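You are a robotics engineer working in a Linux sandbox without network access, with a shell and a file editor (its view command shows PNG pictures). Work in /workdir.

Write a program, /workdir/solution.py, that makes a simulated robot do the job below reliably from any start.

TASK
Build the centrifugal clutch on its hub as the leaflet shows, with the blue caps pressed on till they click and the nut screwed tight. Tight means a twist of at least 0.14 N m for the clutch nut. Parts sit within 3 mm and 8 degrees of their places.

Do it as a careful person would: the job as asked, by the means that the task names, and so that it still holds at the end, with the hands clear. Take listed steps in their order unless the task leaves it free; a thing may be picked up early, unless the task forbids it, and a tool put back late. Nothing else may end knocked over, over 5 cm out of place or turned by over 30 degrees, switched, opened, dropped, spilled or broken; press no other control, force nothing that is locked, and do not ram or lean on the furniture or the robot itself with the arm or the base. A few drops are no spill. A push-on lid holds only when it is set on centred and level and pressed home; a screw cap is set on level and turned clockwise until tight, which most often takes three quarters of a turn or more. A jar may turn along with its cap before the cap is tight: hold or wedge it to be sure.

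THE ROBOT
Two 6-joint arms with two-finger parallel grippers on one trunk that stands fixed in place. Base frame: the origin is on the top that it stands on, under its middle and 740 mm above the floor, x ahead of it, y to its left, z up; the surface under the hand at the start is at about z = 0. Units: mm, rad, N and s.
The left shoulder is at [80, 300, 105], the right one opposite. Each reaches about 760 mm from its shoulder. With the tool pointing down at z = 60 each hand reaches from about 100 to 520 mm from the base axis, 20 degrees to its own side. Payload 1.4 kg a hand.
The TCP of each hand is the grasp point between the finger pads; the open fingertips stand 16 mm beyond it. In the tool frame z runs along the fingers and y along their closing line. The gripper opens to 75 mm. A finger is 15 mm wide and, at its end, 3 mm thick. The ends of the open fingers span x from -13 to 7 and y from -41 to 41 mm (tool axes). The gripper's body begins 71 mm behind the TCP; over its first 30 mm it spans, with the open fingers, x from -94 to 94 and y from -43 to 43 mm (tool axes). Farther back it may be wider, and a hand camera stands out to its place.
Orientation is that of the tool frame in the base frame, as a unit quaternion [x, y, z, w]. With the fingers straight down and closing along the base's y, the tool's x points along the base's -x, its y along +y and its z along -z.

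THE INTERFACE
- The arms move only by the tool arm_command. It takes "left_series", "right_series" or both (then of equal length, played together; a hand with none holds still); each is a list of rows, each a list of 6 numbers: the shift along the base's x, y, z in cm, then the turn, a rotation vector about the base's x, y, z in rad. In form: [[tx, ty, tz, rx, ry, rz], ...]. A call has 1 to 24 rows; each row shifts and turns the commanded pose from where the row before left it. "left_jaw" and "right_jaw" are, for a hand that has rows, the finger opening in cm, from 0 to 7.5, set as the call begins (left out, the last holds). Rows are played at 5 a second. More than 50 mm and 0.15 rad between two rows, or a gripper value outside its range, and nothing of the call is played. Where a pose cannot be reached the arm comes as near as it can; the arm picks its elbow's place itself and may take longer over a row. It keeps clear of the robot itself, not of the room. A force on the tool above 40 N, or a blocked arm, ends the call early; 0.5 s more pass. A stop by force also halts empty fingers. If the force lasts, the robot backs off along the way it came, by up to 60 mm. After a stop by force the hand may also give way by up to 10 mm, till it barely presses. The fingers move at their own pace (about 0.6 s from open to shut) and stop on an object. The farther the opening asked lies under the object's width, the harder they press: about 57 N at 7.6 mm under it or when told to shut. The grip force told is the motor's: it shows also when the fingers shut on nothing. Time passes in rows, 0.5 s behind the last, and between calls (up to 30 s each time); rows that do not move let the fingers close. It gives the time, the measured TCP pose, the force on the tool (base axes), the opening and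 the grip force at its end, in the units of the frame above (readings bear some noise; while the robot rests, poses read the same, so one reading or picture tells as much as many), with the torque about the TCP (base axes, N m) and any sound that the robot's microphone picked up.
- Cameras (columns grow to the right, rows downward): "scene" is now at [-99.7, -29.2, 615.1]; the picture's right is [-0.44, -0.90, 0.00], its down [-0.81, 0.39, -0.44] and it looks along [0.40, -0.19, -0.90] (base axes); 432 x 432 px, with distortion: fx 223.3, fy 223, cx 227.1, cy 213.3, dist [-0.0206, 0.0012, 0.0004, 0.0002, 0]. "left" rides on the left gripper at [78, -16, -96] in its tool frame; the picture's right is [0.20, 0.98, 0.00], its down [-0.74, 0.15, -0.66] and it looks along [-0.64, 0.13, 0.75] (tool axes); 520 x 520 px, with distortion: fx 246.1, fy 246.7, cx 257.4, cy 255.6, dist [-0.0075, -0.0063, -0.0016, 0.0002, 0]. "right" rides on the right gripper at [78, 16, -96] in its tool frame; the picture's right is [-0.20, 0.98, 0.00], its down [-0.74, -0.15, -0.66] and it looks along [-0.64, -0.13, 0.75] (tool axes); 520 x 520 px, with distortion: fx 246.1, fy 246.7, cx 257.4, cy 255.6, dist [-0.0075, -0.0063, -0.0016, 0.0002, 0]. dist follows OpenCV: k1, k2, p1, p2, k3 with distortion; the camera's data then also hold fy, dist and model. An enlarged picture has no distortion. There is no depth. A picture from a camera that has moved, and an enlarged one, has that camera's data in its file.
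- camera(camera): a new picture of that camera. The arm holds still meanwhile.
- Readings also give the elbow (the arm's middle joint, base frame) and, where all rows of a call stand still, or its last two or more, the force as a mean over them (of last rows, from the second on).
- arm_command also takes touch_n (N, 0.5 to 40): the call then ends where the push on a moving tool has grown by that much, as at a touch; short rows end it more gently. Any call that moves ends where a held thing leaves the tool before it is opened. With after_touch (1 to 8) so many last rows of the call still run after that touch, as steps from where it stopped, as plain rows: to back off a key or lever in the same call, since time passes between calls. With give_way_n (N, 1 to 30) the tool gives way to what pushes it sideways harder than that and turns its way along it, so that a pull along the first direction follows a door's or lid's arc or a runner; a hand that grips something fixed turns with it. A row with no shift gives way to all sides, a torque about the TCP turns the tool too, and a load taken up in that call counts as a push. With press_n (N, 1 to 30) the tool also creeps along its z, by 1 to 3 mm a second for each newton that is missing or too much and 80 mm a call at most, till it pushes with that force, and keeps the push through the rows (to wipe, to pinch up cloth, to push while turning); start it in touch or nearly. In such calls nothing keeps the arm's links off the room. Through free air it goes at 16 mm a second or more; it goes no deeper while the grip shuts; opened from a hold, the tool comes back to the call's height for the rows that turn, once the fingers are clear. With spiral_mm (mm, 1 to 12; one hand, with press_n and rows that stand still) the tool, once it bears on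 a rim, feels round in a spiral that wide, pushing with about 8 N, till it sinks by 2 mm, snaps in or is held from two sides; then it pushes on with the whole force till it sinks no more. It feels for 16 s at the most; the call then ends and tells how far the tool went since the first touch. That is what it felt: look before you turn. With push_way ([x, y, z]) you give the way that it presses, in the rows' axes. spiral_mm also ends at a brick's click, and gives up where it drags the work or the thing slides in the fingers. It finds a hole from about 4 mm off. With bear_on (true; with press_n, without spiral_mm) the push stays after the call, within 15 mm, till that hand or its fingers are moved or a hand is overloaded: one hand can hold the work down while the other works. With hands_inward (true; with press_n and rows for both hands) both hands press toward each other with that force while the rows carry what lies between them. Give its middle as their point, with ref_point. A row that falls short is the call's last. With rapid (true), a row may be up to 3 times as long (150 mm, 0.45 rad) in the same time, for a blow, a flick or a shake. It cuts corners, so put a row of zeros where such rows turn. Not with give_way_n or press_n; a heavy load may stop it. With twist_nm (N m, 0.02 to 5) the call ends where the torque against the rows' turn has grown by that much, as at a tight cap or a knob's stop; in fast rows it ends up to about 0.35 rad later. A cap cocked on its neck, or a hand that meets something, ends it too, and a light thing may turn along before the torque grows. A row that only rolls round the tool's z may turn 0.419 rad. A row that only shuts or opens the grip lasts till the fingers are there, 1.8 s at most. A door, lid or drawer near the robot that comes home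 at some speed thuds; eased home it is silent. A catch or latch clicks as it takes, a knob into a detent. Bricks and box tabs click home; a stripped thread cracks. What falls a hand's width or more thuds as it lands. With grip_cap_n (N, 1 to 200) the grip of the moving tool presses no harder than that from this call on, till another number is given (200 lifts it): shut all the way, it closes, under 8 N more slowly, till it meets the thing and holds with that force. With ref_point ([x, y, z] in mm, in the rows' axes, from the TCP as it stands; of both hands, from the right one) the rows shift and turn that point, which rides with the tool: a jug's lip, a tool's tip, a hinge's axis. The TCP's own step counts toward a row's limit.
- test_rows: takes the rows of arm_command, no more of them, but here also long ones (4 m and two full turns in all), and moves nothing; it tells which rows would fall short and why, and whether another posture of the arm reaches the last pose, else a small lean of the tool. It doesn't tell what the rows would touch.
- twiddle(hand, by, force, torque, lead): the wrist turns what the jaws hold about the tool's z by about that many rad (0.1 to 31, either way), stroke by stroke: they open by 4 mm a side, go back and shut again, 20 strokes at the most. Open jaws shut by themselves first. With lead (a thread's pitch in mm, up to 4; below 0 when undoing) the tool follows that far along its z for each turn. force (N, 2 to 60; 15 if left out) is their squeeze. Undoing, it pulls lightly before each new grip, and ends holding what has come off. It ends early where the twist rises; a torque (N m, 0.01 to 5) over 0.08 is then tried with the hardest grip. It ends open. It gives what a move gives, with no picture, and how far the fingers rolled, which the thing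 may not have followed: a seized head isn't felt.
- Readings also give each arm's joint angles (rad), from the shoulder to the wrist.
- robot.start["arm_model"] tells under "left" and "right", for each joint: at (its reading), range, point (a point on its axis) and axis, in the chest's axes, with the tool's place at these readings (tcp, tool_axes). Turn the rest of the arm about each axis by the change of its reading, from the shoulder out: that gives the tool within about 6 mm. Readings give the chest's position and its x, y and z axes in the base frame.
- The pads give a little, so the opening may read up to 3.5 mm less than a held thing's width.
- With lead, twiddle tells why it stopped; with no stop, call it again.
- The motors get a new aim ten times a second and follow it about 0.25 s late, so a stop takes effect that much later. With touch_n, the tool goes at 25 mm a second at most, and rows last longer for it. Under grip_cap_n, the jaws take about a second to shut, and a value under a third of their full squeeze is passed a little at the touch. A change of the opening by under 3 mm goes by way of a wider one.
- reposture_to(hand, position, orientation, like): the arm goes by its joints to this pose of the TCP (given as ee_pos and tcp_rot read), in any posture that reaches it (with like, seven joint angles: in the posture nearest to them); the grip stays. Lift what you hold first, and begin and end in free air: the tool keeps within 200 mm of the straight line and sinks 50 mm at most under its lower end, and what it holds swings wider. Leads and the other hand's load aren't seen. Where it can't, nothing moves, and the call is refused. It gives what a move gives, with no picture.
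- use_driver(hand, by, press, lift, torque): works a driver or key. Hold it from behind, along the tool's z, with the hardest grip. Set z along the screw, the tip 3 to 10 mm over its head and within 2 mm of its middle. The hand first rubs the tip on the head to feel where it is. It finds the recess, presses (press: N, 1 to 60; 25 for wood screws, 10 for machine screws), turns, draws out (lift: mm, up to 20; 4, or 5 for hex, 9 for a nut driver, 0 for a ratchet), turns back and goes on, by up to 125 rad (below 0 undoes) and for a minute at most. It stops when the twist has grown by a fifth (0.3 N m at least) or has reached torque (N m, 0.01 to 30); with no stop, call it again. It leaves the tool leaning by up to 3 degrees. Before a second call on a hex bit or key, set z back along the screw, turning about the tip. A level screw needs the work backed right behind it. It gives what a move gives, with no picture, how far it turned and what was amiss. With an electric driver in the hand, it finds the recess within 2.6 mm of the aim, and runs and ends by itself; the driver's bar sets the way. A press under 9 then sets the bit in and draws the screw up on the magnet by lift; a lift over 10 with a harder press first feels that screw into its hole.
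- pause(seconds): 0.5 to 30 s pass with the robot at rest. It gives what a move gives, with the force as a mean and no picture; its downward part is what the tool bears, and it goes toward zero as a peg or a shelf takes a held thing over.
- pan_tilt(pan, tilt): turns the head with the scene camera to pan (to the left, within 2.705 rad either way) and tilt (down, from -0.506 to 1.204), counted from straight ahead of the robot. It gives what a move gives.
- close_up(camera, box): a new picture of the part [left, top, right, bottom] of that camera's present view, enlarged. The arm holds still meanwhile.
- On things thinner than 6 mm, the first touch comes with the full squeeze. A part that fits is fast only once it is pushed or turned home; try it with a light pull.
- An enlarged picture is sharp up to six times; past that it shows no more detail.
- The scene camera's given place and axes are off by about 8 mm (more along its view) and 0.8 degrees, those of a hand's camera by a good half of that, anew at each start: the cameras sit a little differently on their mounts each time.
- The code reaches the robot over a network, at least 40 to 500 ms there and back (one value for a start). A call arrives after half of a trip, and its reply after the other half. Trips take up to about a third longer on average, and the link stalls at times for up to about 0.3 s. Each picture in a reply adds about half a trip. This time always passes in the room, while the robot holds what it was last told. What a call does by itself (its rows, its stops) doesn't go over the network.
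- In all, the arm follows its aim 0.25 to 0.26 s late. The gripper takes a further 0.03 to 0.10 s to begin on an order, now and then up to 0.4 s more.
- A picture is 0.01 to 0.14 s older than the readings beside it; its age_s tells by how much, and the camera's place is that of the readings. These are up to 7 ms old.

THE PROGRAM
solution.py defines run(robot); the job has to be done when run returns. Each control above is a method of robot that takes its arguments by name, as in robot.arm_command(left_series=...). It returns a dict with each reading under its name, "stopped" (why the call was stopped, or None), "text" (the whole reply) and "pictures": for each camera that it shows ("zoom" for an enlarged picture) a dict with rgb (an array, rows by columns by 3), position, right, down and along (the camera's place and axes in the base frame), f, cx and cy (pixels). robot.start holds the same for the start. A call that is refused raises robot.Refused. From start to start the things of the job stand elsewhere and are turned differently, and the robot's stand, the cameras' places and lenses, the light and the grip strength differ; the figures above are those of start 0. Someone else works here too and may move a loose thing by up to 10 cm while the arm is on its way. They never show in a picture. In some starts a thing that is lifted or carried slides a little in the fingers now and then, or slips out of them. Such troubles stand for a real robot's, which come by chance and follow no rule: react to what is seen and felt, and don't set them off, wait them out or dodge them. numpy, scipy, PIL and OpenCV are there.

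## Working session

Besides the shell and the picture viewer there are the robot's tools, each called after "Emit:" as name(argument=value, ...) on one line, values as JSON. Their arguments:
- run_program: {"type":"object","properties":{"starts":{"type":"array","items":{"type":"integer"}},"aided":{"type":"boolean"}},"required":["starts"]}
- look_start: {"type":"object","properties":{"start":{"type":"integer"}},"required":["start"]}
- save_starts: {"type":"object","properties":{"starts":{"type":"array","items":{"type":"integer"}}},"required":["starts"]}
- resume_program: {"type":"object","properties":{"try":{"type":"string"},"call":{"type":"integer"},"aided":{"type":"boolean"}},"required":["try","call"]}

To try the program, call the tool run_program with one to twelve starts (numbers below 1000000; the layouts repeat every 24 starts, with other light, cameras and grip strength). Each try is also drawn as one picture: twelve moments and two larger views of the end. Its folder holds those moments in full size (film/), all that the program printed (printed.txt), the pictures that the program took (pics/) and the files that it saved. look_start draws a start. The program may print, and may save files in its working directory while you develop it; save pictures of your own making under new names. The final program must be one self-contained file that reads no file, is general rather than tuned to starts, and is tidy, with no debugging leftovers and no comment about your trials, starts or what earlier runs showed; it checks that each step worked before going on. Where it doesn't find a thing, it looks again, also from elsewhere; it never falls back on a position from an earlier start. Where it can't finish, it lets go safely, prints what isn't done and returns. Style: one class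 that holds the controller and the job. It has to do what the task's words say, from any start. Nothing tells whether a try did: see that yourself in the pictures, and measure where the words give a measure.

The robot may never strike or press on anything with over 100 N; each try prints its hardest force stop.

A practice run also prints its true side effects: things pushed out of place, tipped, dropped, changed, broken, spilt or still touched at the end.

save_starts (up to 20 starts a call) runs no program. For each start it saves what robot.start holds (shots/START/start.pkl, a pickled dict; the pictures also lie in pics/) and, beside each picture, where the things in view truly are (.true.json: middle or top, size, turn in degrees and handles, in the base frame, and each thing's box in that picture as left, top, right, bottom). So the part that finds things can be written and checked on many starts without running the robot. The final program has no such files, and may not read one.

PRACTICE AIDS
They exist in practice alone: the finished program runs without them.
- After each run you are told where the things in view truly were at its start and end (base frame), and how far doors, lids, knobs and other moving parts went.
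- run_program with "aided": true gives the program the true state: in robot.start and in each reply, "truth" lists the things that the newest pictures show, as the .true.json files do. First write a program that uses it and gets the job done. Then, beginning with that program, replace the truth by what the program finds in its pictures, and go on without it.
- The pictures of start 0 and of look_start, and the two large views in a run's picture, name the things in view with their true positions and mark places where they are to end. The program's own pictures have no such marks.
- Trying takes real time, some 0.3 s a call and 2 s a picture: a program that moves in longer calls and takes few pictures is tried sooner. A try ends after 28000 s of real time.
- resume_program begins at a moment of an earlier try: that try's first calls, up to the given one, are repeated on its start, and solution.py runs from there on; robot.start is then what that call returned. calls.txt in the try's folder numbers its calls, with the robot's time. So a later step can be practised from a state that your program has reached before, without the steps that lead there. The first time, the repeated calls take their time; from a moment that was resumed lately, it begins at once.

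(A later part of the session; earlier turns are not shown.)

View /workdir/view/m.png

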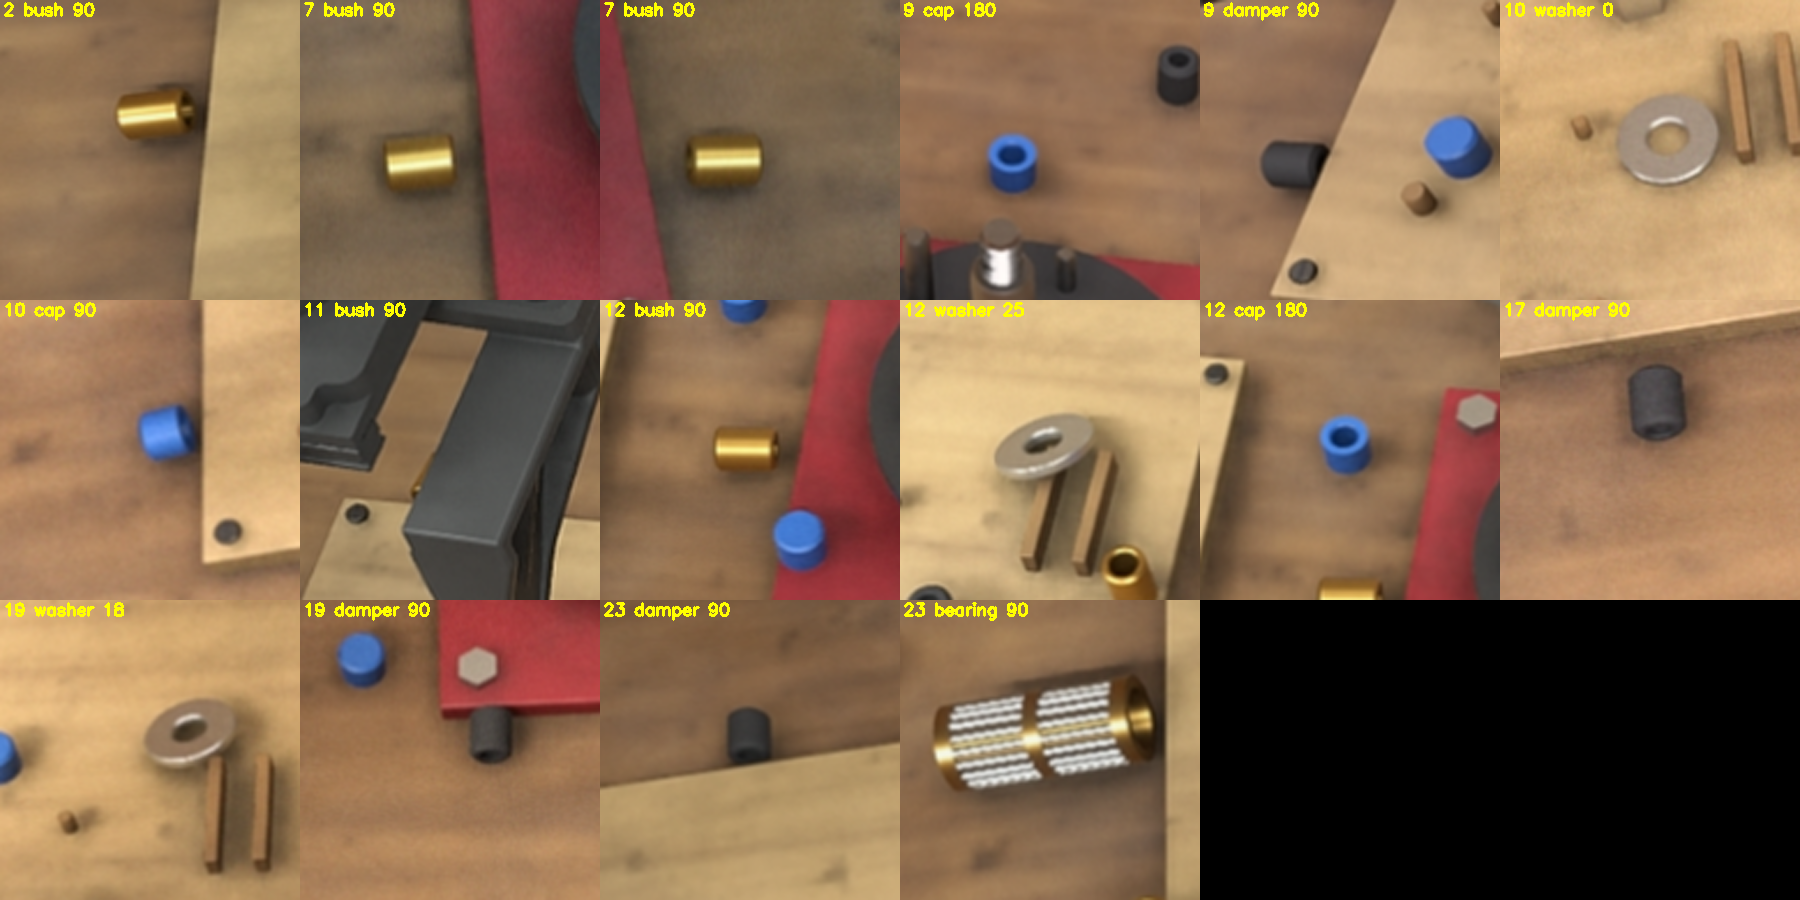

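```bash
cd /workdir && wc -l src/*.py tools/*.py && cat src/a_geom.py
```

```text
   367 src/a_geom.py
   201 src/b_models.py
    98 src/c_arm.py
    78 src/d_survey.py
   410 src/e_job.py
    38 tools/ba0.py
    25 tools/board.py
    50 tools/cal.py
    17 tools/det.py
    22 tools/det2.py
    71 tools/dev.py
     8 tools/ed.py
    44 tools/fitfinger.py
    19 tools/fithub.py
    31 tools/fitparts.py
    31 tools/fitparts2.py
    34 tools/geofit.py
    47 tools/harness.py
    25 tools/hubs.py
    32 tools/kin.py
    35 tools/kincal.py
    37 tools/kincal2.py
    17 tools/kincal3.py
    16 tools/lib.py
     8 tools/mkposes.py
    14 tools/mont.py
    24 tools/mos.py
    14 tools/offline.py
    15 tools/scale.py
    22 tools/selfc.py
    23 tools/selfc2.py
    12 tools/sol_aided0.py
    11 tools/t1.py
  1896 total
"""Build a centrifugal clutch on its hub with a two-armed robot.

The arms are soft and their readings are a few millimetres and degrees off, so
every grasp and every fit is steered by the hand's own camera: edge models of
the hub, the parts and the fingertips are fitted to enlarged pictures.
Lengths are in mm, angles in rad, and a pose is a 4 x 4 matrix.
"""
from types import SimpleNamespace as Record

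import cv2
import numpy as np
from scipy.spatial import ConvexHull
from scipy.spatial.transform import Rotation

DEG = np.pi / 180
X, Y, Z = np.eye(3)


# ---------------------------------------------------------------- poses

def norm(v):
    return np.linalg.norm(v, axis=-1)


def unit(v):
    return v / np.maximum(norm(v), 1e-9)[..., None]


def rot(vector):
    """The rotation matrix of a rotation vector."""
    return cv2.Rodrigues(np.asarray(vector, float))[0]


def rotvec(R):
    return Rotation.from_matrix(R[:3, :3]).as_rotvec()


def pose(R=None, p=(0, 0, 0)):
    T = np.eye(4)
    if R is not None:
        T[:3, :3] = R[:3, :3]
    T[:3, 3] = p
    return T


def shift(x, y, z):
    return pose(p=(x, y, z))


def spin(angle):
    return pose(rot(Z * angle))


def inv(T):
    return pose(T[:3, :3].T, -T[:3, :3].T @ T[:3, 3])


def apply(T, points):
    return np.asarray(points, float) @ T[:3, :3].T + T[:3, 3]


def nudge(step):
    """The pose of a small step: a shift and a rotation vector."""
    return pose(rot(step[3:]), step[:3])


def step_of(T):
    return np.r_[T[:3, 3], rotvec(T)]


def swing(a, b):
    """The shortest rotation that takes direction a to direction b."""
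    axis = np.cross(a, b)
    if norm(axis) < 1e-9:
        axis = np.cross(a, [0.6, 0.8, 0]) * 1e-8
    return rot(axis / norm(axis) * np.arctan2(norm(axis), np.dot(a, b)))


def angle_between(a, b):
    return np.arctan2(norm(np.cross(a, b)), np.dot(a, b))


def heading(v):
    return np.arctan2(v[1], v[0])


def wrap(angle, period=2 * np.pi):
    return (angle + period / 2) % period - period / 2


def polar(radius, angle):
    return np.stack([radius * np.cos(angle), radius * np.sin(angle)], -1)


# ---------------------------------------------------------------- shapes
# A shape has sharp edges (point, tangent), samples of its round walls for
# their outline (x, y, radius, z, slope), and upright solids that hide things.

def shape(edges=(), walls=(), solids=(), hulls=()):
    return Record(edges=np.reshape(edges, (-1, 6)), walls=np.reshape(walls, (-1, 5)),
                  solids=list(solids), hulls=list(hulls))


def join(*shapes):
    return shape(np.vstack([s.edges for s in shapes]), np.vstack([s.walls for s in shapes]),
                 sum((s.solids for s in shapes), []), sum((s.hulls for s in shapes), []))


def fractions(length, step):
    n = max(1, int(round(length / step)))
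    return (np.arange(n) + 0.5) / n


def line(a, b, step=1.5):
    a, b = np.asarray(a, float), np.asarray(b, float)
    t = fractions(norm(b - a), step)[:, None]
    return shape(np.c_[a + t * (b - a), np.tile(unit(b - a), (len(t), 1))])


def rim(radius, z, at=(0, 0)):
    a = 2 * np.pi * fractions(18 * np.sqrt(radius), 1)
    return shape(np.c_[at + polar(radius, a), np.full(len(a), z), polar(1, a + np.pi / 2), 0 * a])


def tube(radius, z0, z1, at=(0, 0), bore=0.0, top_radius=None, step=1.0):
    """A round wall without its rims."""
    top_radius = radius if top_radius is None else top_radius
    slope = (radius - top_radius) / (z1 - z0)
    walls = [(*at, radius + t * (top_radius - radius), z0 + t * (z1 - z0), slope)
             for t in fractions(z1 - z0, step)]
    solid = Record(at=np.array(at, float), radius=min(radius, top_radius), bore=bore,
                   z0=z0, z1=z1, inside=None)
    return shape(walls=walls, solids=[solid])


def prism(corners, z0, z1, step=1.5):
    """An upright prism over a polygon."""
    corners = np.asarray(corners, float)
    ahead = np.roll(corners, -1, 0) - corners
    sharp = (unit(ahead) * unit(np.roll(ahead, 1, 0))).sum(1) < 0.8
    lines = [line((*c, z), (*(c + d), z), step) for c, d in zip(corners, ahead) for z in (z0, z1)]
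    lines += [line((*c, z0), (*c, z1), step) for c in corners[sharp]]
    radius = norm(corners).max() + 1
    inside = np.zeros((int(8 * radius) + 1,) * 2, np.uint8)
    cv2.fillPoly(inside, [np.round(4 * (corners + radius)).astype(np.int32)], 1)
    solid = Record(at=np.zeros(2), radius=radius, bore=0.0, z0=z0, z1=z1,
                   inside=cv2.erode(inside, np.ones((3, 3), np.uint8)) > 0)
    return join(*lines, shape(solids=[solid]))


def outline(form, eye):
    """Points and tangents of all the edges and contours of a shape seen from eye."""
    found = [form.edges]
    if len(form.walls):
        at, (radius, z, slope) = form.walls[:, :2], form.walls[:, 2:].T
        cosine = (radius - slope * (eye[2] - z)) / np.maximum(norm(eye[:2] - at), 1e-6)
        seen = np.abs(cosine) < 0.95
        for side in (-1, 1):
            out = polar(1, heading((eye[:2] - at).T) + side * np.arccos(np.clip(cosine, -1, 1)))
            tangent = unit(np.c_[-slope[:, None] * out, np.ones(len(z))])
            found.append(np.c_[at + radius[:, None] * out, z, tangent][seen])
    for hull in form.hulls:
        rays = (hull - eye) @ swing(Z, unit(hull.mean(0) - eye))
        ring = hull[cv2.convexHull(np.float32(rays[:, :2] / rays[:, 2:] * 1000), returnPoints=False)[:, 0]]
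        found += [line(a, b, 0.8).edges for a, b in zip(ring, np.roll(ring, -1, 0))
                  if max(a[2], b[2]) > hull[:, 2].min() + 1]
    return np.vstack(found)


def hidden(form, points, eye, margin):
    """Which points have one of the shape's solids, grown by margin, between them and eye."""
    ray = eye - points
    rise = np.where(np.abs(ray[:, 2]) < 1e-6, 1e-6, ray[:, 2])
    run = np.maximum((ray[:, :2] ** 2).sum(1), 1e-9)
    result = np.zeros(len(points), bool)
    for solid in form.solids:
        ta, tb = (solid.z0 + 0.1 - points[:, 2]) / rise, (solid.z1 - 0.1 - points[:, 2]) / rise
        t0, t1 = np.maximum(np.minimum(ta, tb), 0), np.minimum(np.maximum(ta, tb), 1)
        start = points[:, :2] - solid.at
        nearest = np.clip(-(start * ray[:, :2]).sum(1) / run, t0, t1)
        hit = (t0 < t1) & (norm(start + nearest[:, None] * ray[:, :2]) < solid.radius + margin)
        if hit.any() and (solid.bore or solid.inside is not None):
            t = t0[hit, None] + (t1 - t0)[hit, None] * np.linspace(0, 1, 12)
            path = start[hit, None] + t[..., None] * ray[hit, None, :2]
            if solid.inside is None:
                hit[hit] = norm(path).max(1) > solid.bore - margin
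            else:
                cell = np.clip(np.round(4 * (path + solid.radius)), 0, len(solid.inside) - 1).astype(int)
                hit[hit] = solid.inside[cell[..., 1], cell[..., 0]].any(1)
        result |= hit
    for hull in form.hulls if margin > 0 else ():
        faces = ConvexHull(hull).equations
        outside, rate = points @ faces[:, :3].T + faces[:, 3] - margin, ray @ faces[:, :3].T + 1e-9
        result |= np.where(rate < 0, -outside / rate, 0).max(1) < np.where(rate > 0, -outside / rate, 1).min(1)
    return result


# ---------------------------------------------------------------- pictures

def make_view(picture):
    """A picture with its lens and the camera's pose as the robot reads it."""
    axes = np.array([picture["right"], picture["down"], picture["along"]]).T
    lens = np.array([[picture["f"], 0, picture["cx"]],
                     [0, picture.get("fy", picture["f"]), picture["cy"]], [0, 0, 1]])
    return Record(rgb=picture["rgb"], smooth=cv2.GaussianBlur(np.float32(picture["rgb"]), (0, 0), 0.8),
                  lens=lens, f=picture["f"], dist=np.array(picture.get("dist", np.zeros(5)), float),
                  pose=pose(Rotation.from_matrix(axes).as_matrix(), picture["position"]),
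                  masked=np.zeros(picture["rgb"].shape[:2], np.uint8))


def crop(view, pixel, half):
    left, top = np.maximum(np.round(pixel - half), 0).astype(int)
    box = np.s_[top:top + int(2 * half), left:left + int(2 * half)]
    return Record(rgb=view.rgb[box], smooth=view.smooth[box], masked=view.masked[box], f=view.f, dist=view.dist,
                  lens=view.lens - [[0, 0, left], [0, 0, top], [0, 0, 0]], pose=view.pose)


def project(view, points):
    """The pixels of points given in the camera's frame."""
    points = np.asarray(points, float)
    xy = np.clip(points[..., :2] / np.maximum(points[..., 2:], 1), -1.7, 1.7)
    if view.dist.any():
        k1, k2, p1, p2, k3 = view.dist
        x, y, r2 = xy[..., 0], xy[..., 1], (xy ** 2).sum(-1)
        gain = 1 + r2 * (k1 + r2 * (k2 + r2 * k3))
        xy = np.stack([x * gain + 2 * p1 * x * y + p2 * (r2 + 2 * x * x),
                       y * gain + 2 * p2 * x * y + p1 * (r2 + 2 * y * y)], -1)
    return xy * np.diag(view.lens)[:2] + view.lens[:2, 2]


def on_plane(view, pixels, z):
    """Where the rays through these pixels meet the level plane at height z."""
    xy = cv2.undistortPoints(np.array(pixels, float).reshape(-1, 1, 2), view.lens, view.dist)[:, 0]
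    rays = np.c_[xy, np.ones(len(xy))] @ view.pose[:3, :3].T
    return view.pose[:3, 3] + rays * (z - view.pose[2, 3]) / np.minimum(rays[:, 2:], -1e-3)


def sample(image, pixels):
    pixels = np.float32(pixels)
    return cv2.remap(image, pixels[..., 0], pixels[..., 1], cv2.INTER_LINEAR,
                     borderMode=cv2.BORDER_REPLICATE)


def in_picture(view, pixels, border=3):
    size = np.array(view.masked.shape[::-1])
    cell = np.clip(np.round(pixels), 0, size - 1).astype(int)
    within = ((pixels > border) & (pixels < size - 1 - border)).all(-1)
    return within & (view.masked[cell[..., 1], cell[..., 0]] == 0)


def visible_edges(view, form, T, others=()):
    """Points, pixels and picture normals of the edges that a shape at T shows to the camera."""
    eye = inv(T)[:3, 3]
    edges = outline(form, eye)
    points = apply(T, edges[:, :3])
    pixels = project(view, points)
    along = project(view, points + edges[:, 3:] @ T[:3, :3].T * 0.1) - pixels
    keep = in_picture(view, pixels) & (points[:, 2] > 20)
    keep &= norm(along) > 0.02 * view.f / np.maximum(points[:, 2], 20)
    keep[keep] = ~hidden(form, edges[keep, :3], eye, -0.1)
    for other, where in others:
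        back = inv(where)
        keep[keep] = ~hidden(other, apply(back, points[keep]), back[:3, 3], 0.6)
    return edges[keep, :3], pixels[keep], unit(along[keep]) @ [[0, 1], [-1, 0]]


def edge_profiles(view, pixels, normals, reach):
    """The colour contrast across each edge point, for offsets from -reach to reach."""
    offsets = np.arange(-reach - 1, reach + 2)
    across = pixels[:, None] + offsets[:, None] * normals[:, None]
    side = (normals @ [[0, 1.3], [-1.3, 0]])[:, None]
    colour = sum(sample(view.smooth, across + k * side) for k in (-1, 0, 1)) / 3
    level = colour[:, 1:-1].mean(-1)
    return norm(colour[:, 2:] - colour[:, :-2]) / np.sqrt((level + 25) / 125) / 2


def nearest_edges(view, pixels, normals, reach):
    """For each point the offset of the likeliest picture edge, and how much it counts."""
    span = int(np.ceil(reach)) + 1
    contrast = edge_profiles(view, pixels, normals, span)
    before, here, after = contrast[:, :-2], contrast[:, 1:-1], contrast[:, 2:]
    offsets = np.arange(1 - span, span)
    strength = np.where((here >= before) & (here > after), np.clip(here - 1.3, 0, None), 0)
    strength = strength / (strength + 2.5)
    best = (strength * np.exp(-(offsets / (0.8 * reach)) ** 2)).argmax(1)
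    a, b, c, weight = (v[np.arange(len(best)), best] for v in (before, here, after, strength))
    return offsets[best] + np.clip((c - a) / np.maximum(2 * (2 * b - a - c), 1e-6), -0.5, 0.5), weight


def fit(view, form, T, spread, reach, others=(), prior=None):
    """Fit a shape's pose T (camera frame) to the picture's edges.

    spread holds the six standard deviations of the pose about prior in the shape's own axes,
    and reach is how many pixels the first guess may be off. The score is the share of the
    shape's edges that the picture confirms.
    """
    prior = T if prior is None else prior
    stiffness = np.diag(1 / np.square(spread)) if np.ndim(spread) == 1 else np.linalg.inv(spread)
    reaches = [max(2.5, reach * 0.62 ** k) for k in range(3 + int(np.log(max(reach / 2.5, 1)) / 0.48))]
    for reach in reaches:
        points, pixels, normals = visible_edges(view, form, T, others)
        if len(points) < 12:
            return Record(pose=prior, score=0.0, count=0, info=np.zeros((6, 6)))
        offset, weight = nearest_edges(view, pixels, normals, reach)
        seen = apply(T, points)
        pull = np.c_[normals, -(normals * seen[:, :2]).sum(1) / seen[:, 2]] * view.f / seen[:, 2:]
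        pull = pull @ T[:3, :3]
        J = np.c_[pull, np.cross(points, pull)]
        drift, step = step_of(inv(prior) @ T), np.zeros(6)
        for scale in (0.6, 0.4, 0.3):
            w = weight / (1 + ((offset - J @ step) / (scale * reach)) ** 2) ** 2 / (0.6 * reach) ** 2
            info = J.T @ (J * w[:, None])
            step = np.linalg.solve(info + stiffness, J.T @ (w * offset) - stiffness @ drift)
        T = T @ nudge(step)
    score = np.mean(np.minimum(1.5 * weight, 1) * np.exp(-((offset - J @ step) / 1.3) ** 2))
    return Record(pose=T, score=score, count=len(points), info=info)


def edge_field(image):
    """Per pixel the edge direction as a doubled-angle vector, long where the edge is clear."""
    image = cv2.GaussianBlur(np.float32(image), (0, 0), 0.7)
    gx, gy = (cv2.Sobel(image, -1, dx, 1 - dx, scale=1 / 8) for dx in (1, 0))
    xx, yy, xy = (gx * gx).sum(-1), (gy * gy).sum(-1), (gx * gy).sum(-1)
    floor = 0.4 * (image.mean(-1) + 25)
    return np.dstack([xx - yy, 2 * xy]) / (xx + yy + floor)[..., None]


def match_edges(field, pixels, normals, centre):
    """For each place of the field, how well edges drawn round centre match when moved there."""
    half = int(np.abs(pixels - centre).max()) + 2
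    cells = np.round(pixels - centre).astype(int) + half
    kernel = np.zeros((2 * half + 1, 2 * half + 1, 2), np.float32)
    np.add.at(kernel, (cells[:, 1], cells[:, 0]), polar(1 / len(cells), 2 * heading(normals.T)))
    return sum(cv2.filter2D(field[..., k], -1, kernel[..., k], borderType=cv2.BORDER_CONSTANT)
               for k in (0, 1))


def search(view, form, guesses, radius, grain, others=(), keep=3):
    """The best poses among the guesses (camera frame), each slid sideways by up to radius."""
    scale = min(1.0, guesses[0][2, 3] / view.f / grain)
    field = edge_field(cv2.resize(view.rgb, None, fx=scale, fy=scale, interpolation=cv2.INTER_AREA))
    field[cv2.resize(view.masked, field.shape[1::-1], interpolation=cv2.INTER_NEAREST) > 0] = 0
    grid = np.dstack(np.meshgrid(np.arange(field.shape[1]), np.arange(field.shape[0])))
    found = []
    for T in guesses:
        points, pixels, normals = visible_edges(view, form, T, others)
        if len(points) < 12:
            continue
        pixels = (pixels + 0.5) * scale - 0.5
        centre, cell = np.round(pixels.mean(0)), apply(T, points.mean(0))[2] / view.f / scale
        away = norm(grid - centre) * cell / radius
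        score = np.where(away < 1, match_edges(field, pixels, normals, centre) * (1 - 0.15 * away ** 2), -1)
        for _ in range(keep):
            row, column = np.unravel_index(score.argmax(), score.shape)
            found.append((score[row, column], shift(*(grid[row, column] - centre) * cell, 0) @ T))
            score[max(row - 3, 0):row + 4, max(column - 3, 0):column + 4] = -1
    return [T for _, T in sorted(found, key=lambda item: -item[0])[:keep]]


def locate(view, form, guesses, radius, grain, spread, others=(), keep=3):
    """The best fit, beginning at the middle guess or wherever a search round the guesses leads."""
    starts = [guesses[len(guesses) // 2], *search(view, form, guesses, radius, grain, others, keep)]
    return best(fit(view, form, T, spread, max(3.0, 2.2 * grain * view.f / T[2, 3]), others) for T in starts)


def best(fits):
    return max(fits, key=lambda found: found.score)
```

```bash
cd /workdir && cat src/b_models.py
```

```text
# ---------------------------------------------------------------- the clutch
# Every part has its origin in the middle of its foot and its axis along z.

PIN_CIRCLE = 37.7
DISC_TOP, LONG_PIN_TOP, SHORT_PIN_TOP, SHAFT_TOP = 39.1, 65.9, 52.9, 103.9

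# The jig: the hub's red base, the peg board beside it with its two rails, and what sticks out of them.
BASE_YAW = -44 * DEG
BASE, BOARD, RAILS = (0, 0, 72, 72, 8), (-12.6, 236.5, 87.6, 105.5, 8.6), (-12, 161, 18, 9, 16)
STUDS = [*[(x, y, 5.5, 12) for x in (-61.4, 61.4) for y in (-61.4, 61.4)],
         *[(x, y, 3.6, 10.5) for x in (-92.7, 68.7) for y in (137.8, 335)],
         *[(x, y, radius, 16) for x, radius in ((-11.5, 2.3), (-70.3, 3.3)) for y in (211.3, 261.7, 312)]]


def sleeve(radius, height, chamfer, face, foot, bore, closed=False):
    """A short tube, chamfered to this radius at its top face, and by so much at its foot."""
    rims = [rim(radius, foot), rim(radius, height - chamfer), rim(face, height), rim(bore, 0)]
    return join(tube(radius, 0, height - chamfer), tube(radius, height - chamfer, height, top_radius=face),
                *rims, *([] if closed else [rim(bore, height)]))


def spindle_shape():
    pieces = [tube(49.85, 33.7, DISC_TOP), rim(49.85, DISC_TOP), rim(49.85, 33.7), rim(14.2, 41.3),
              tube(7.5, 41.3, 87), tube(5, 89, 102.4), rim(4.35, SHAFT_TOP)]
    for k in range(6):
        at = polar(PIN_CIRCLE, 60 * k * DEG)
        radius, tip, top = (2.5, 1.77, SHORT_PIN_TOP) if k % 2 else (3.5, 2.47, LONG_PIN_TOP)
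        pieces += [tube(radius, DISC_TOP, top - 1.5, at), rim(tip, top, at)]
    return join(*pieces)


def slab(x, y, length, width, top):
    """A rectangle on the bench, given in the axes of the hub's base by its middle and half sides."""
    corners = [[x + i * length, y + j * width, 0] for i, j in ((1, 1), (-1, 1), (-1, -1), (1, -1))]
    return prism(apply(spin(BASE_YAW), corners)[:, :2], 0.7, top, 3)


def shoe_shape():
    """Its origin is the hub's axis, and its pivot hole lies on the x axis."""
    body, lining = np.linspace(-13.7, 89.8, 15) * DEG, np.linspace(12.2, 89.3, 13) * DEG
    return join(prism(np.r_[polar(49.16, body), polar(24.3, body[::-1])], 0, 15.4),
                prism(np.r_[polar(51.64, lining), polar(48, lining[::-1])], 0, 14.9),
                rim(6.6, 15.4, polar(PIN_CIRCLE, 0)), rim(6.6, 15.4, polar(PIN_CIRCLE, 60 * DEG)))


def plate_shape():
    holes = [rim(4.16, 1.7, polar(PIN_CIRCLE, 120 * k * DEG)) for k in range(3)]
    return join(tube(47.08, 0, 1.7, bore=22.1), rim(47.08, 1.7), tube(24.3, 1.7, 10.3, bore=22.1),
                rim(24.3, 10.3), rim(22.1, 10.3), rim(22.1, 0.4), *holes)


def drum_shape():
    teeth = (np.arange(48) // 4 * 30 + np.tile([-11, -2, 2, 11], 12)) * DEG
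    sprocket = prism(polar(np.tile([18, 22.7, 22.7, 18], 12), teeth), 41.5, 46, 2.5)
    sprocket.edges = sprocket.edges[sprocket.edges[:, 2] > 45.9]
    return join(tube(55.5, 0, 32), rim(55.5, 0), rim(54.9, 32.8), sprocket,
                tube(14.6, 33, 47.5), rim(14.6, 47.5), rim(11.9, 47.5))


def kind(form, radius, height, turns, grain, width, tip, grips, force, foot=(0, 0)):
    """A kind of part. It looks the same in so many turns about its axis and is searched for with
    that grain. The fingers close on that width with that force, their tips so high above its
    foot; each grip gives the place between them and the direction of the hand's camera."""
    return Record(form=form, radius=radius, height=height, grain=grain, width=width, force=force,
                  foot=np.r_[foot, 0], turns=np.array([spin(2 * np.pi * k / turns) for k in range(turns)]),
                  grips=[shift(0, 0, tip) @ grip for grip in grips])


ROUND, CENTRED = 36, [np.eye(4)]
BUSH = sleeve(6.0, 16.15, 1.0, 5.19, 0.7, 4.33)
DAMPER = sleeve(6.02, 13.55, 0.85, 4.93, 1.1, 2.83)
CAP = sleeve(6.64, 10.03, 1.1, 5.66, 0, 3.9, closed=True)
WASHER = sleeve(13.97, 2.94, 0.55, 13.56, 0.2, 6.0)
BEARING = join(tube(11.43, 0, 48.1), *[rim(r, z) for r in (11.52, 8.3) for z in (0, 48.1)])
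NUT = join(prism(polar(11.07, 60 * np.arange(6) * DEG), 0, 15, 1), rim(5.25, 15), rim(5.25, 0))
SHOE_GRIPS = [spin(a * DEG) @ shift(36.9, 0, 0) @ spin(b * DEG) for a in (26, 38, 50) for b in (90, -90)]
KINDS = {
    "bush": kind(BUSH, 6, 16, ROUND, 0.4, 12, 5.5, CENTRED, 35),
    "damper": kind(DAMPER, 6, 13.6, ROUND, 0.4, 12, 4.5, CENTRED, 20),
    "shoe": kind(shoe_shape(), 14, 15.4, 1, 1.2, 29.5, 7, SHOE_GRIPS, 50, polar(34, 38 * DEG)),
    "plate": kind(plate_shape(), 47, 10.3, 3, 1.5, 48.6, 4, [spin(a * DEG) for a in range(0, 120, 15)], 45),
    "cap": kind(CAP, 6.6, 10, ROUND, 0.4, 13.2, 3.5, CENTRED, 35),
    "bearing": kind(BEARING, 11.4, 48, ROUND, 0.8, 22.8, 26, CENTRED, 35),
    "drum": kind(drum_shape(), 55.5, 47.5, 12, 1.5, 44.5, 36.5, [spin(15 * DEG)], 55),
    "washer": kind(WASHER, 14, 2.9, ROUND, 0.6, 28, 0.2, CENTRED, 30),
    "nut": kind(NUT, 11, 15, 6, 0.6, 19, 5, CENTRED, 45),
}
SPINDLE = spindle_shape()
HUB = join(SPINDLE, slab(*BASE))
JIG = join(HUB, slab(*BOARD))

# The leaflet's steps: the part, its places on the hub, and the heights at which its foot meets a pin.
ON_PINS = [spin(120 * k * DEG) for k in range(3)]
STEPS = [
    ("bush", [T @ shift(PIN_CIRCLE, 0, DISC_TOP) for T in ON_PINS], [LONG_PIN_TOP]),
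    ("damper", [T @ spin(60 * DEG) @ shift(PIN_CIRCLE, 0, DISC_TOP) for T in ON_PINS], [SHORT_PIN_TOP]),
    ("shoe", [T @ shift(0, 0, DISC_TOP) for T in ON_PINS], [55.1]),
    ("plate", [shift(0, 0, 55.1)], [LONG_PIN_TOP]),
    ("cap", [T @ shift(PIN_CIRCLE, 0, 57.5) for T in ON_PINS], [LONG_PIN_TOP]),
    ("bearing", [shift(0, 0, 41.3)], [SHAFT_TOP, 89]),
    ("drum", [shift(0, 0, 41.3)], [58]),
    ("washer", [shift(0, 0, 89.3)], [SHAFT_TOP]),
    ("nut", [shift(0, 0, 92.2)], [SHAFT_TOP]),
]

# One finger in the tool frame, with y counted from its pad: the tip and the wider root.
FINGER_TIP = np.array([[4.72, 0, 15.75], [4.72, 2.84, 15.75], [-6.9, 0, 15.75], [-6.9, 2.84, 15.75],
                       [4.67, 0, -14], [4.67, 8.26, -14], [-30.3, 0, -14], [-30.3, 7, -14]])
FINGER_ROOT = np.r_[FINGER_TIP[4:], [[6.5, 0, -62], [6.5, 21, -62], [-68, 0, -62], [-68, 19, -62]]]
PALM = np.array([[x, y, z] for x in (-90, 8) for y in (-46, 46) for z in (-62, -100)])
BETWEEN_TIPS = np.array([-1.1, 0, 15.75])


def both_fingers(corners, opening):
    corners = corners + Y * opening / 2
    return [corners, corners * [1, -1, 1]]


def grasps_for(name, leans):
    """The tool's poses in a part's frame for each grip and lean. A pad bridges a shoe's hollow side,
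    so there the middle between its slanting edges has to lie on the grip."""
    ahead = 3.4 - 9.7 * leans if name == "shoe" else 0 * leans
    return np.array([grip @ pose(rot(Y * lean) @ rot(X * np.pi), X * offset) @ shift(*-BETWEEN_TIPS)
                     for grip in KINDS[name].grips for lean, offset in zip(leans, ahead)])


def hand_balls(opening):
    """The hand with its camera as balls (x, y, z, radius), with more to spare away from the tips."""
    points = []
    for hull, levels in ((FINGER_TIP, (0, 0.3, 0.65)), (FINGER_ROOT, (0, 0.25, 0.5, 0.75, 1))):
        for level in levels:
            a, b, c, d = hull[:4] + level * (hull[4:] - hull[:4])
            points += [a, c, *np.linspace(b, d, 3 + int(norm(d - b) / 14))]
    points = np.vstack([*both_fingers(np.array(points), opening), PALM])
    bulges = [[85, 0, -104, 36], [40, 0, -120, 16], [-44, 0, -135, 40], [-44, 0, -175, 55]]
    return np.r_[np.c_[points, 0.03 * norm(points - BETWEEN_TIPS)], bulges]


# ---------------------------------------------------------------- room to move
# A block is an upright box with rounded corners: x, y, top, corner radius, half length, half width, yaw.

def block(at, top, radius, half=(0, 0), yaw=0):
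    return [*at[:2], top, radius, *half, yaw]


def middle(part):
    sort = KINDS[part.name]
    return apply(part.pose, sort.foot + Z * sort.height / 2)


def solid_blocks(form, T):
    return [block(top, top[2], solid.radius) for solid in form.solids for top in apply(T, [[*solid.at, solid.z1]])]


def part_blocks(part):
    sort = KINDS[part.name]
    if part.name == "shoe":
        cores = np.c_[polar(38, np.linspace(0, 76, 5) * DEG), np.full(5, sort.height / 2)]
    elif part.pose[2, 2] < 0.99:
        cores = np.outer([0.2, 0.5, 0.8], Z * sort.height)
    else:
        return solid_blocks(sort.form, part.pose)
    top = apply(part.pose, sort.form.edges[:, :3])[:, 2].max()
    return [block(core, top, sort.radius) for core in apply(part.pose, cores)]


def gaps(points, blocks):
    """The distance of each point from the nearest block, negative inside one."""
    least = np.full(points.shape[:-1], 999.0)
    low, high = points.reshape(-1, 3).min(0), points.reshape(-1, 3).max(0)
    for x, y, top, radius, length, width, yaw in blocks:
        if norm(np.clip([x, y, min(top, high[2])], low, high) - [x, y, min(top, high[2])]) > radius + length + width + 40:
            continue
        dx, dy = points[..., 0] - x, points[..., 1] - y
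        if length:
            u = np.abs(dx * np.cos(yaw) + dy * np.sin(yaw)) - length
            v = np.abs(dy * np.cos(yaw) - dx * np.sin(yaw)) - width
            beside = np.maximum(u, v) - radius
        else:
            beside = np.hypot(dx, dy) - radius
        least = np.minimum(least, np.maximum(beside, points[..., 2] - top))
    return least


def riding(poses, balls):
    """For each tool pose, the middles of the balls that ride on the tool."""
    return balls[:, :3] @ np.swapaxes(poses[..., :3, :3], -1, -2) + poses[..., None, :3, 3]


def clearance(poses, balls, blocks):
    return (gaps(np.float32(riding(poses, balls)), blocks) - balls[:, 3]).min(-1)


def jig_blocks(hub):
    """The floors that parts may rest on, and the things that stick out of them."""
    base = hub @ spin(BASE_YAW)
    slabs = [block(apply(base, [x, y, 0]), top, 0, half, heading(base[:, 0])) for x, y, *half, top in (BASE, BOARD, RAILS)]
    studs = [block(apply(base, [x, y, 0]), top, radius) for x, y, radius, top in STUDS]
    return [block((0, 0), 0, 5000), *slabs[:2]], slabs[2:] + studs + solid_blocks(SPINDLE, hub @ shift(0, 0, 1))
```

```bash
cd /workdir && cat src/c_arm.py src/d_survey.py
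```

```text
# ---------------------------------------------------------------- the arms
# Joint angles count about the axes below for both arms, from an arm stretched straight up.

ARM_FEET = {"left": np.array([60.0, 300, 105]), "right": np.array([60.0, -300, 105])}
JOINT_AXES = np.array([Z, Y, Y, Y, X, Z])
LINKS = np.array([[20, 0, 0], [0, 0, 264], [-60, 0, 245], [0, 0, 74], [0, 0, 0], [44, 0, 166.3]])
JOINT_RANGE = np.array([[-2.58, -1.535, 0.3, -1.535, -1.535, -2.059],
                        [2.58, 2.059, 3.054, 1.535, 1.535, 2.059]])
DOWN = np.diag([-1.0, 1, -1])
RESTS = np.array([[0, -0.6, 1.55, 0.4, 0, 0], [0, 0.45, 0.55, 0.3, 0, 0]])
BACKLASH = 0.1 * DEG

# The mast and the arms' feet as capsules: start, run and radius.
BODY = [([26, 0, 0], 600 * Z - 261 * X, 6), ([-5, 0, 0], 13 * Z, 29),
        *[([x, y - 69, 25], 138 * Y, 16) for x, y, _ in ARM_FEET.values()],
        *[([x, y, 0], 97 * Z, 37) for x, y, _ in ARM_FEET.values()]]

# What makes an arm's readings differ from the truth: offsets of the six joints, and small steps
# of its foot, of its tool, and of its tool in the present posture alone. Usual values and spreads.
UNITS = np.r_[[DEG] * 6, [1, 1, 1, DEG, DEG, DEG] * 3]
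USUAL_ERROR = UNITS * np.r_[0, 0.65, 0.2, 0, 0, 0, 0, 0, 0, 0, -1, 0, 1.3, 0, -0.8, 0, 0.15, -0.3, np.zeros(6)]
ERROR_SPREAD = UNITS * np.r_[1.2, 0.4, 0.5, 2.3, 1.5, 2.3, 10, 7, 2, 0.3, 0.3, 0.1,
                             0.5, 0.5, 0.5, 0.3, 0.3, 0.2, 0.9, 0.9, 0.9, 0.3, 0.3, 0.25]


def tool_at(foot, joints):
    R, place = np.eye(3), foot
    for axis, link, angle in zip(JOINT_AXES, LINKS, joints):
        R = R @ rot(axis * angle)
        place = place + R @ link
    return pose(R, place)


def joints_for(foot, T):
    """The joint angles for a tool pose, or for many; out of range where it is out of reach."""
    R = T[..., :3, :3]
    wrist = T[..., :3, 3] - R @ LINKS[5] - foot
    turn = np.arctan2(wrist[..., 1], wrist[..., 0])
    cos, sin = np.cos(turn)[..., None], np.sin(turn)[..., None]
    outward, sideways = cos * R[..., 0, :] + sin * R[..., 1, :], cos * R[..., 1, :] - sin * R[..., 0, :]
    pitch = np.arctan2(outward[..., 2], R[..., 2, 2])
    pitch = wrap(pitch - 2) + 2
    out = norm(wrist[..., :2]) - LINKS[0, 0] - LINKS[3, 2] * np.sin(pitch)
    up = wrist[..., 2] - LINKS[3, 2] * np.cos(pitch)
    upper, fore = norm(LINKS[1:3])
    bend = np.arccos(np.clip((out ** 2 + up ** 2 - upper ** 2 - fore ** 2) / (2 * upper * fore), -1, 1))
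    shoulder = np.arctan2(out, up) - np.arctan2(fore * np.sin(bend), upper + fore * np.cos(bend))
    elbow = bend - np.arctan2(LINKS[2, 0], LINKS[2, 2])
    return np.stack([turn, shoulder, elbow, pitch - shoulder - elbow,
                     -np.arcsin(np.clip(sideways[..., 2], -1, 1)),
                     np.arctan2(sideways[..., 0], sideways[..., 1])], -1)


def slack(joints):
    """How far the joint nearest to its limit is from it."""
    return np.minimum(joints - JOINT_RANGE[0], JOINT_RANGE[1] - joints).min(-1)


def body_gap(arm, poses, opening):
    """About how much nearer to its body the robot would let the hand come."""
    balls = np.array([[91, -19 * np.sign(arm.foot[1]), -91, 36], [-45, 0, -176, 70]] +
                     [[x, side * y, z, radius] for side in (-1, 1) for x, y, z, radius in
                      ([-73, 25, -57, 52], [-8, 25, -57, 52], [-16, opening / 2, -20, 56], [0, opening / 2, 8, 44])])
    points, least = riding(poses, balls), np.inf
    for start, run, radius in BODY:
        along = np.clip((points - start) @ run / (run @ run), 0, 1)[..., None]
        least = np.minimum(least, norm(points - start - along * run) - radius - balls[:, 3])
    return least.min(-1)


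def true_tool(arm, read, error):
    """Where the tool is when it is read at this pose."""
    joints = joints_for(arm.foot, read) + error[:6] + [arm.play, 0, 0, 0, 0, 0]
    return shift(*arm.foot) @ nudge(error[6:12]) @ tool_at(np.zeros(3), joints) @ nudge(error[12:18] + error[18:])


def joints_to_reach(arm, T):
    """The joint readings at which the tool truly is at this pose, or at these poses."""
    foot, tool = shift(*arm.foot) @ nudge(arm.error[6:12]), nudge(arm.error[12:18] + arm.error[18:])
    return joints_for(np.zeros(3), inv(foot) @ T @ inv(tool)) - arm.error[:6]


def raised(arm, T, height):
    """The pose lifted to a height, and leaning outward as far as the wrist then needs."""
    place = np.r_[T[:2, 3], height]
    across = np.cross(unit((place - arm.foot) * [1, 1, 0]), Z)
    poses = np.array([pose(rot(across * lean * DEG) @ T[:3, :3], place) for lean in range(0, 60, 2)])
    return poses[np.argmax(np.minimum(slack(joints_to_reach(arm, poses)), 0.01))]


def sweep(foot, start, end):
    """Tool poses, a row apart, on the even way between two sets of joint angles."""
    fine = [tool_at(foot, joints) for joints in np.linspace(start, end, 9)]
    steps = np.array([step_of(inv(a) @ b) for a, b in zip(fine, fine[1:])])
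    rows = int(8 * max(norm(steps[:, :3]).max() / 42, norm(steps[:, 3:]).max() / 0.135)) + 1
    return [tool_at(foot, joints) for joints in np.linspace(start, end, rows + 1)[1:]]


# ---------------------------------------------------------------- finding things on the bench

# How a part may rest: tipped by so many degrees, and the turns in which that is searched for.
UPRIGHT, LYING = (0, [0]), (90, range(0, 180, 15))
ATTITUDES = {
    "drum": [(0, range(0, 30, 10))],
    "plate": [(0, range(0, 120, 10))],
    "shoe": [(0, range(0, 360, 6))],
    "bearing": [UPRIGHT, (90, range(0, 180, 9))],
    "washer": [UPRIGHT, (22, range(0, 360, 45))],
    "nut": [(0, range(0, 60, 12)), LYING],
    "cap": [UPRIGHT, (180, [0]), (90, range(0, 360, 20))],
    "bush": [UPRIGHT, LYING],
    "damper": [UPRIGHT, LYING],
}


def floor_at(floors, point):
    return max(floor[2] for floor in floors if gaps(point * [[1, 1, 0]] - Z, [floor])[0] < 0)


def lowest(part):
    return apply(part.pose, KINDS[part.name].form.edges[:, :3])[:, 2].min()


def grounded(view, name, T, floors):
    """The part at pose T, slid along the line of sight till it rests on the highest floor that it meets."""
    part = Record(name=name, pose=T)
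    ray = middle(part) - view.pose[:3, 3]
    for height in sorted({floor[2] for floor in floors}, reverse=True):
        part.pose = shift(*ray * (height - lowest(part)) / ray[2]) @ part.pose
        if floor_at(floors, middle(part)) >= height:
            break
    return part


def odd_spots(view, size):
    """The pixels where something of about this size stands out from its surroundings, the plainest first."""
    scale = 8 * view.pose[2, 3] / view.f / size
    small = cv2.resize(view.rgb, None, fx=scale, fy=scale, interpolation=cv2.INTER_AREA)
    change = np.log((small + 20.0) / (cv2.medianBlur(small, 25) + 20.0))
    odd = cv2.GaussianBlur(norm(change - 0.6 * change.mean(-1, keepdims=True)), (0, 0), 2)
    rows, columns = np.nonzero((odd == cv2.dilate(odd, np.ones((5, 5)))) & (odd > 0.1))
    pixels = (np.c_[columns, rows][np.argsort(-odd[rows, columns])] + 0.5) / scale
    return pixels[in_picture(view, pixels)]


def silhouette(view, part):
    return cv2.convexHull(np.int32(project(view, apply(inv(view.pose) @ part.pose, KINDS[part.name].form.edges[:, :3]))))


def tint(view, part):
    inside = cv2.fillConvexPoly(np.zeros_like(view.masked), silhouette(view, part), 1)
    return np.log(np.array(cv2.mean(view.rgb, cv2.erode(inside, np.ones((3, 3))))[:3]) + 3)


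def match_part(view, name, pixel, radius, floors, others):
    """The attitude and place in which a part best explains the picture round a pixel."""
    sort, camera = KINDS[name], inv(view.pose)
    spot = on_plane(view, pixel, 12)[0]
    span = norm(sort.form.edges[:, :3] - sort.foot - Z * sort.height / 2).max()
    near = crop(view, pixel, 1.3 * (span + radius + 3) * view.f / apply(camera, spot)[2])
    found = []
    for lean, turns in ATTITUDES[name]:
        guesses = [camera @ pose(rot(Z * turn * DEG) @ rot(X * lean * DEG), spot) @ shift(*-sort.foot - Z * sort.height / 2)
                   for turn in turns]
        give = 0.1 if name == "washer" else 0.01
        spread = [3, 3, 3, give, 0.2 if lean == 90 else give, 0.2 if len(sort.turns) < ROUND and not lean else 1e-3]
        for T in search(near, sort.form, guesses, radius, 1.5 * sort.grain, others, keep=2):
            part = grounded(view, name, view.pose @ T, floors)
            ray = unit(inv(camera @ part.pose)[:3, 3])
            doubt = np.diag(np.square(spread)) - 8 * np.outer(np.r_[ray, 0, 0, 0], np.r_[ray, 0, 0, 0])
            result = fit(near, sort.form, camera @ part.pose, doubt, max(3, 3 * sort.grain * view.f / T[2, 3]), others)
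            part = grounded(view, name, view.pose @ result.pose, floors)
            found.append(Record(name=name, pose=part.pose, score=result.score, tint=tint(near, part), lean=lean, count=result.count))
    return found
```

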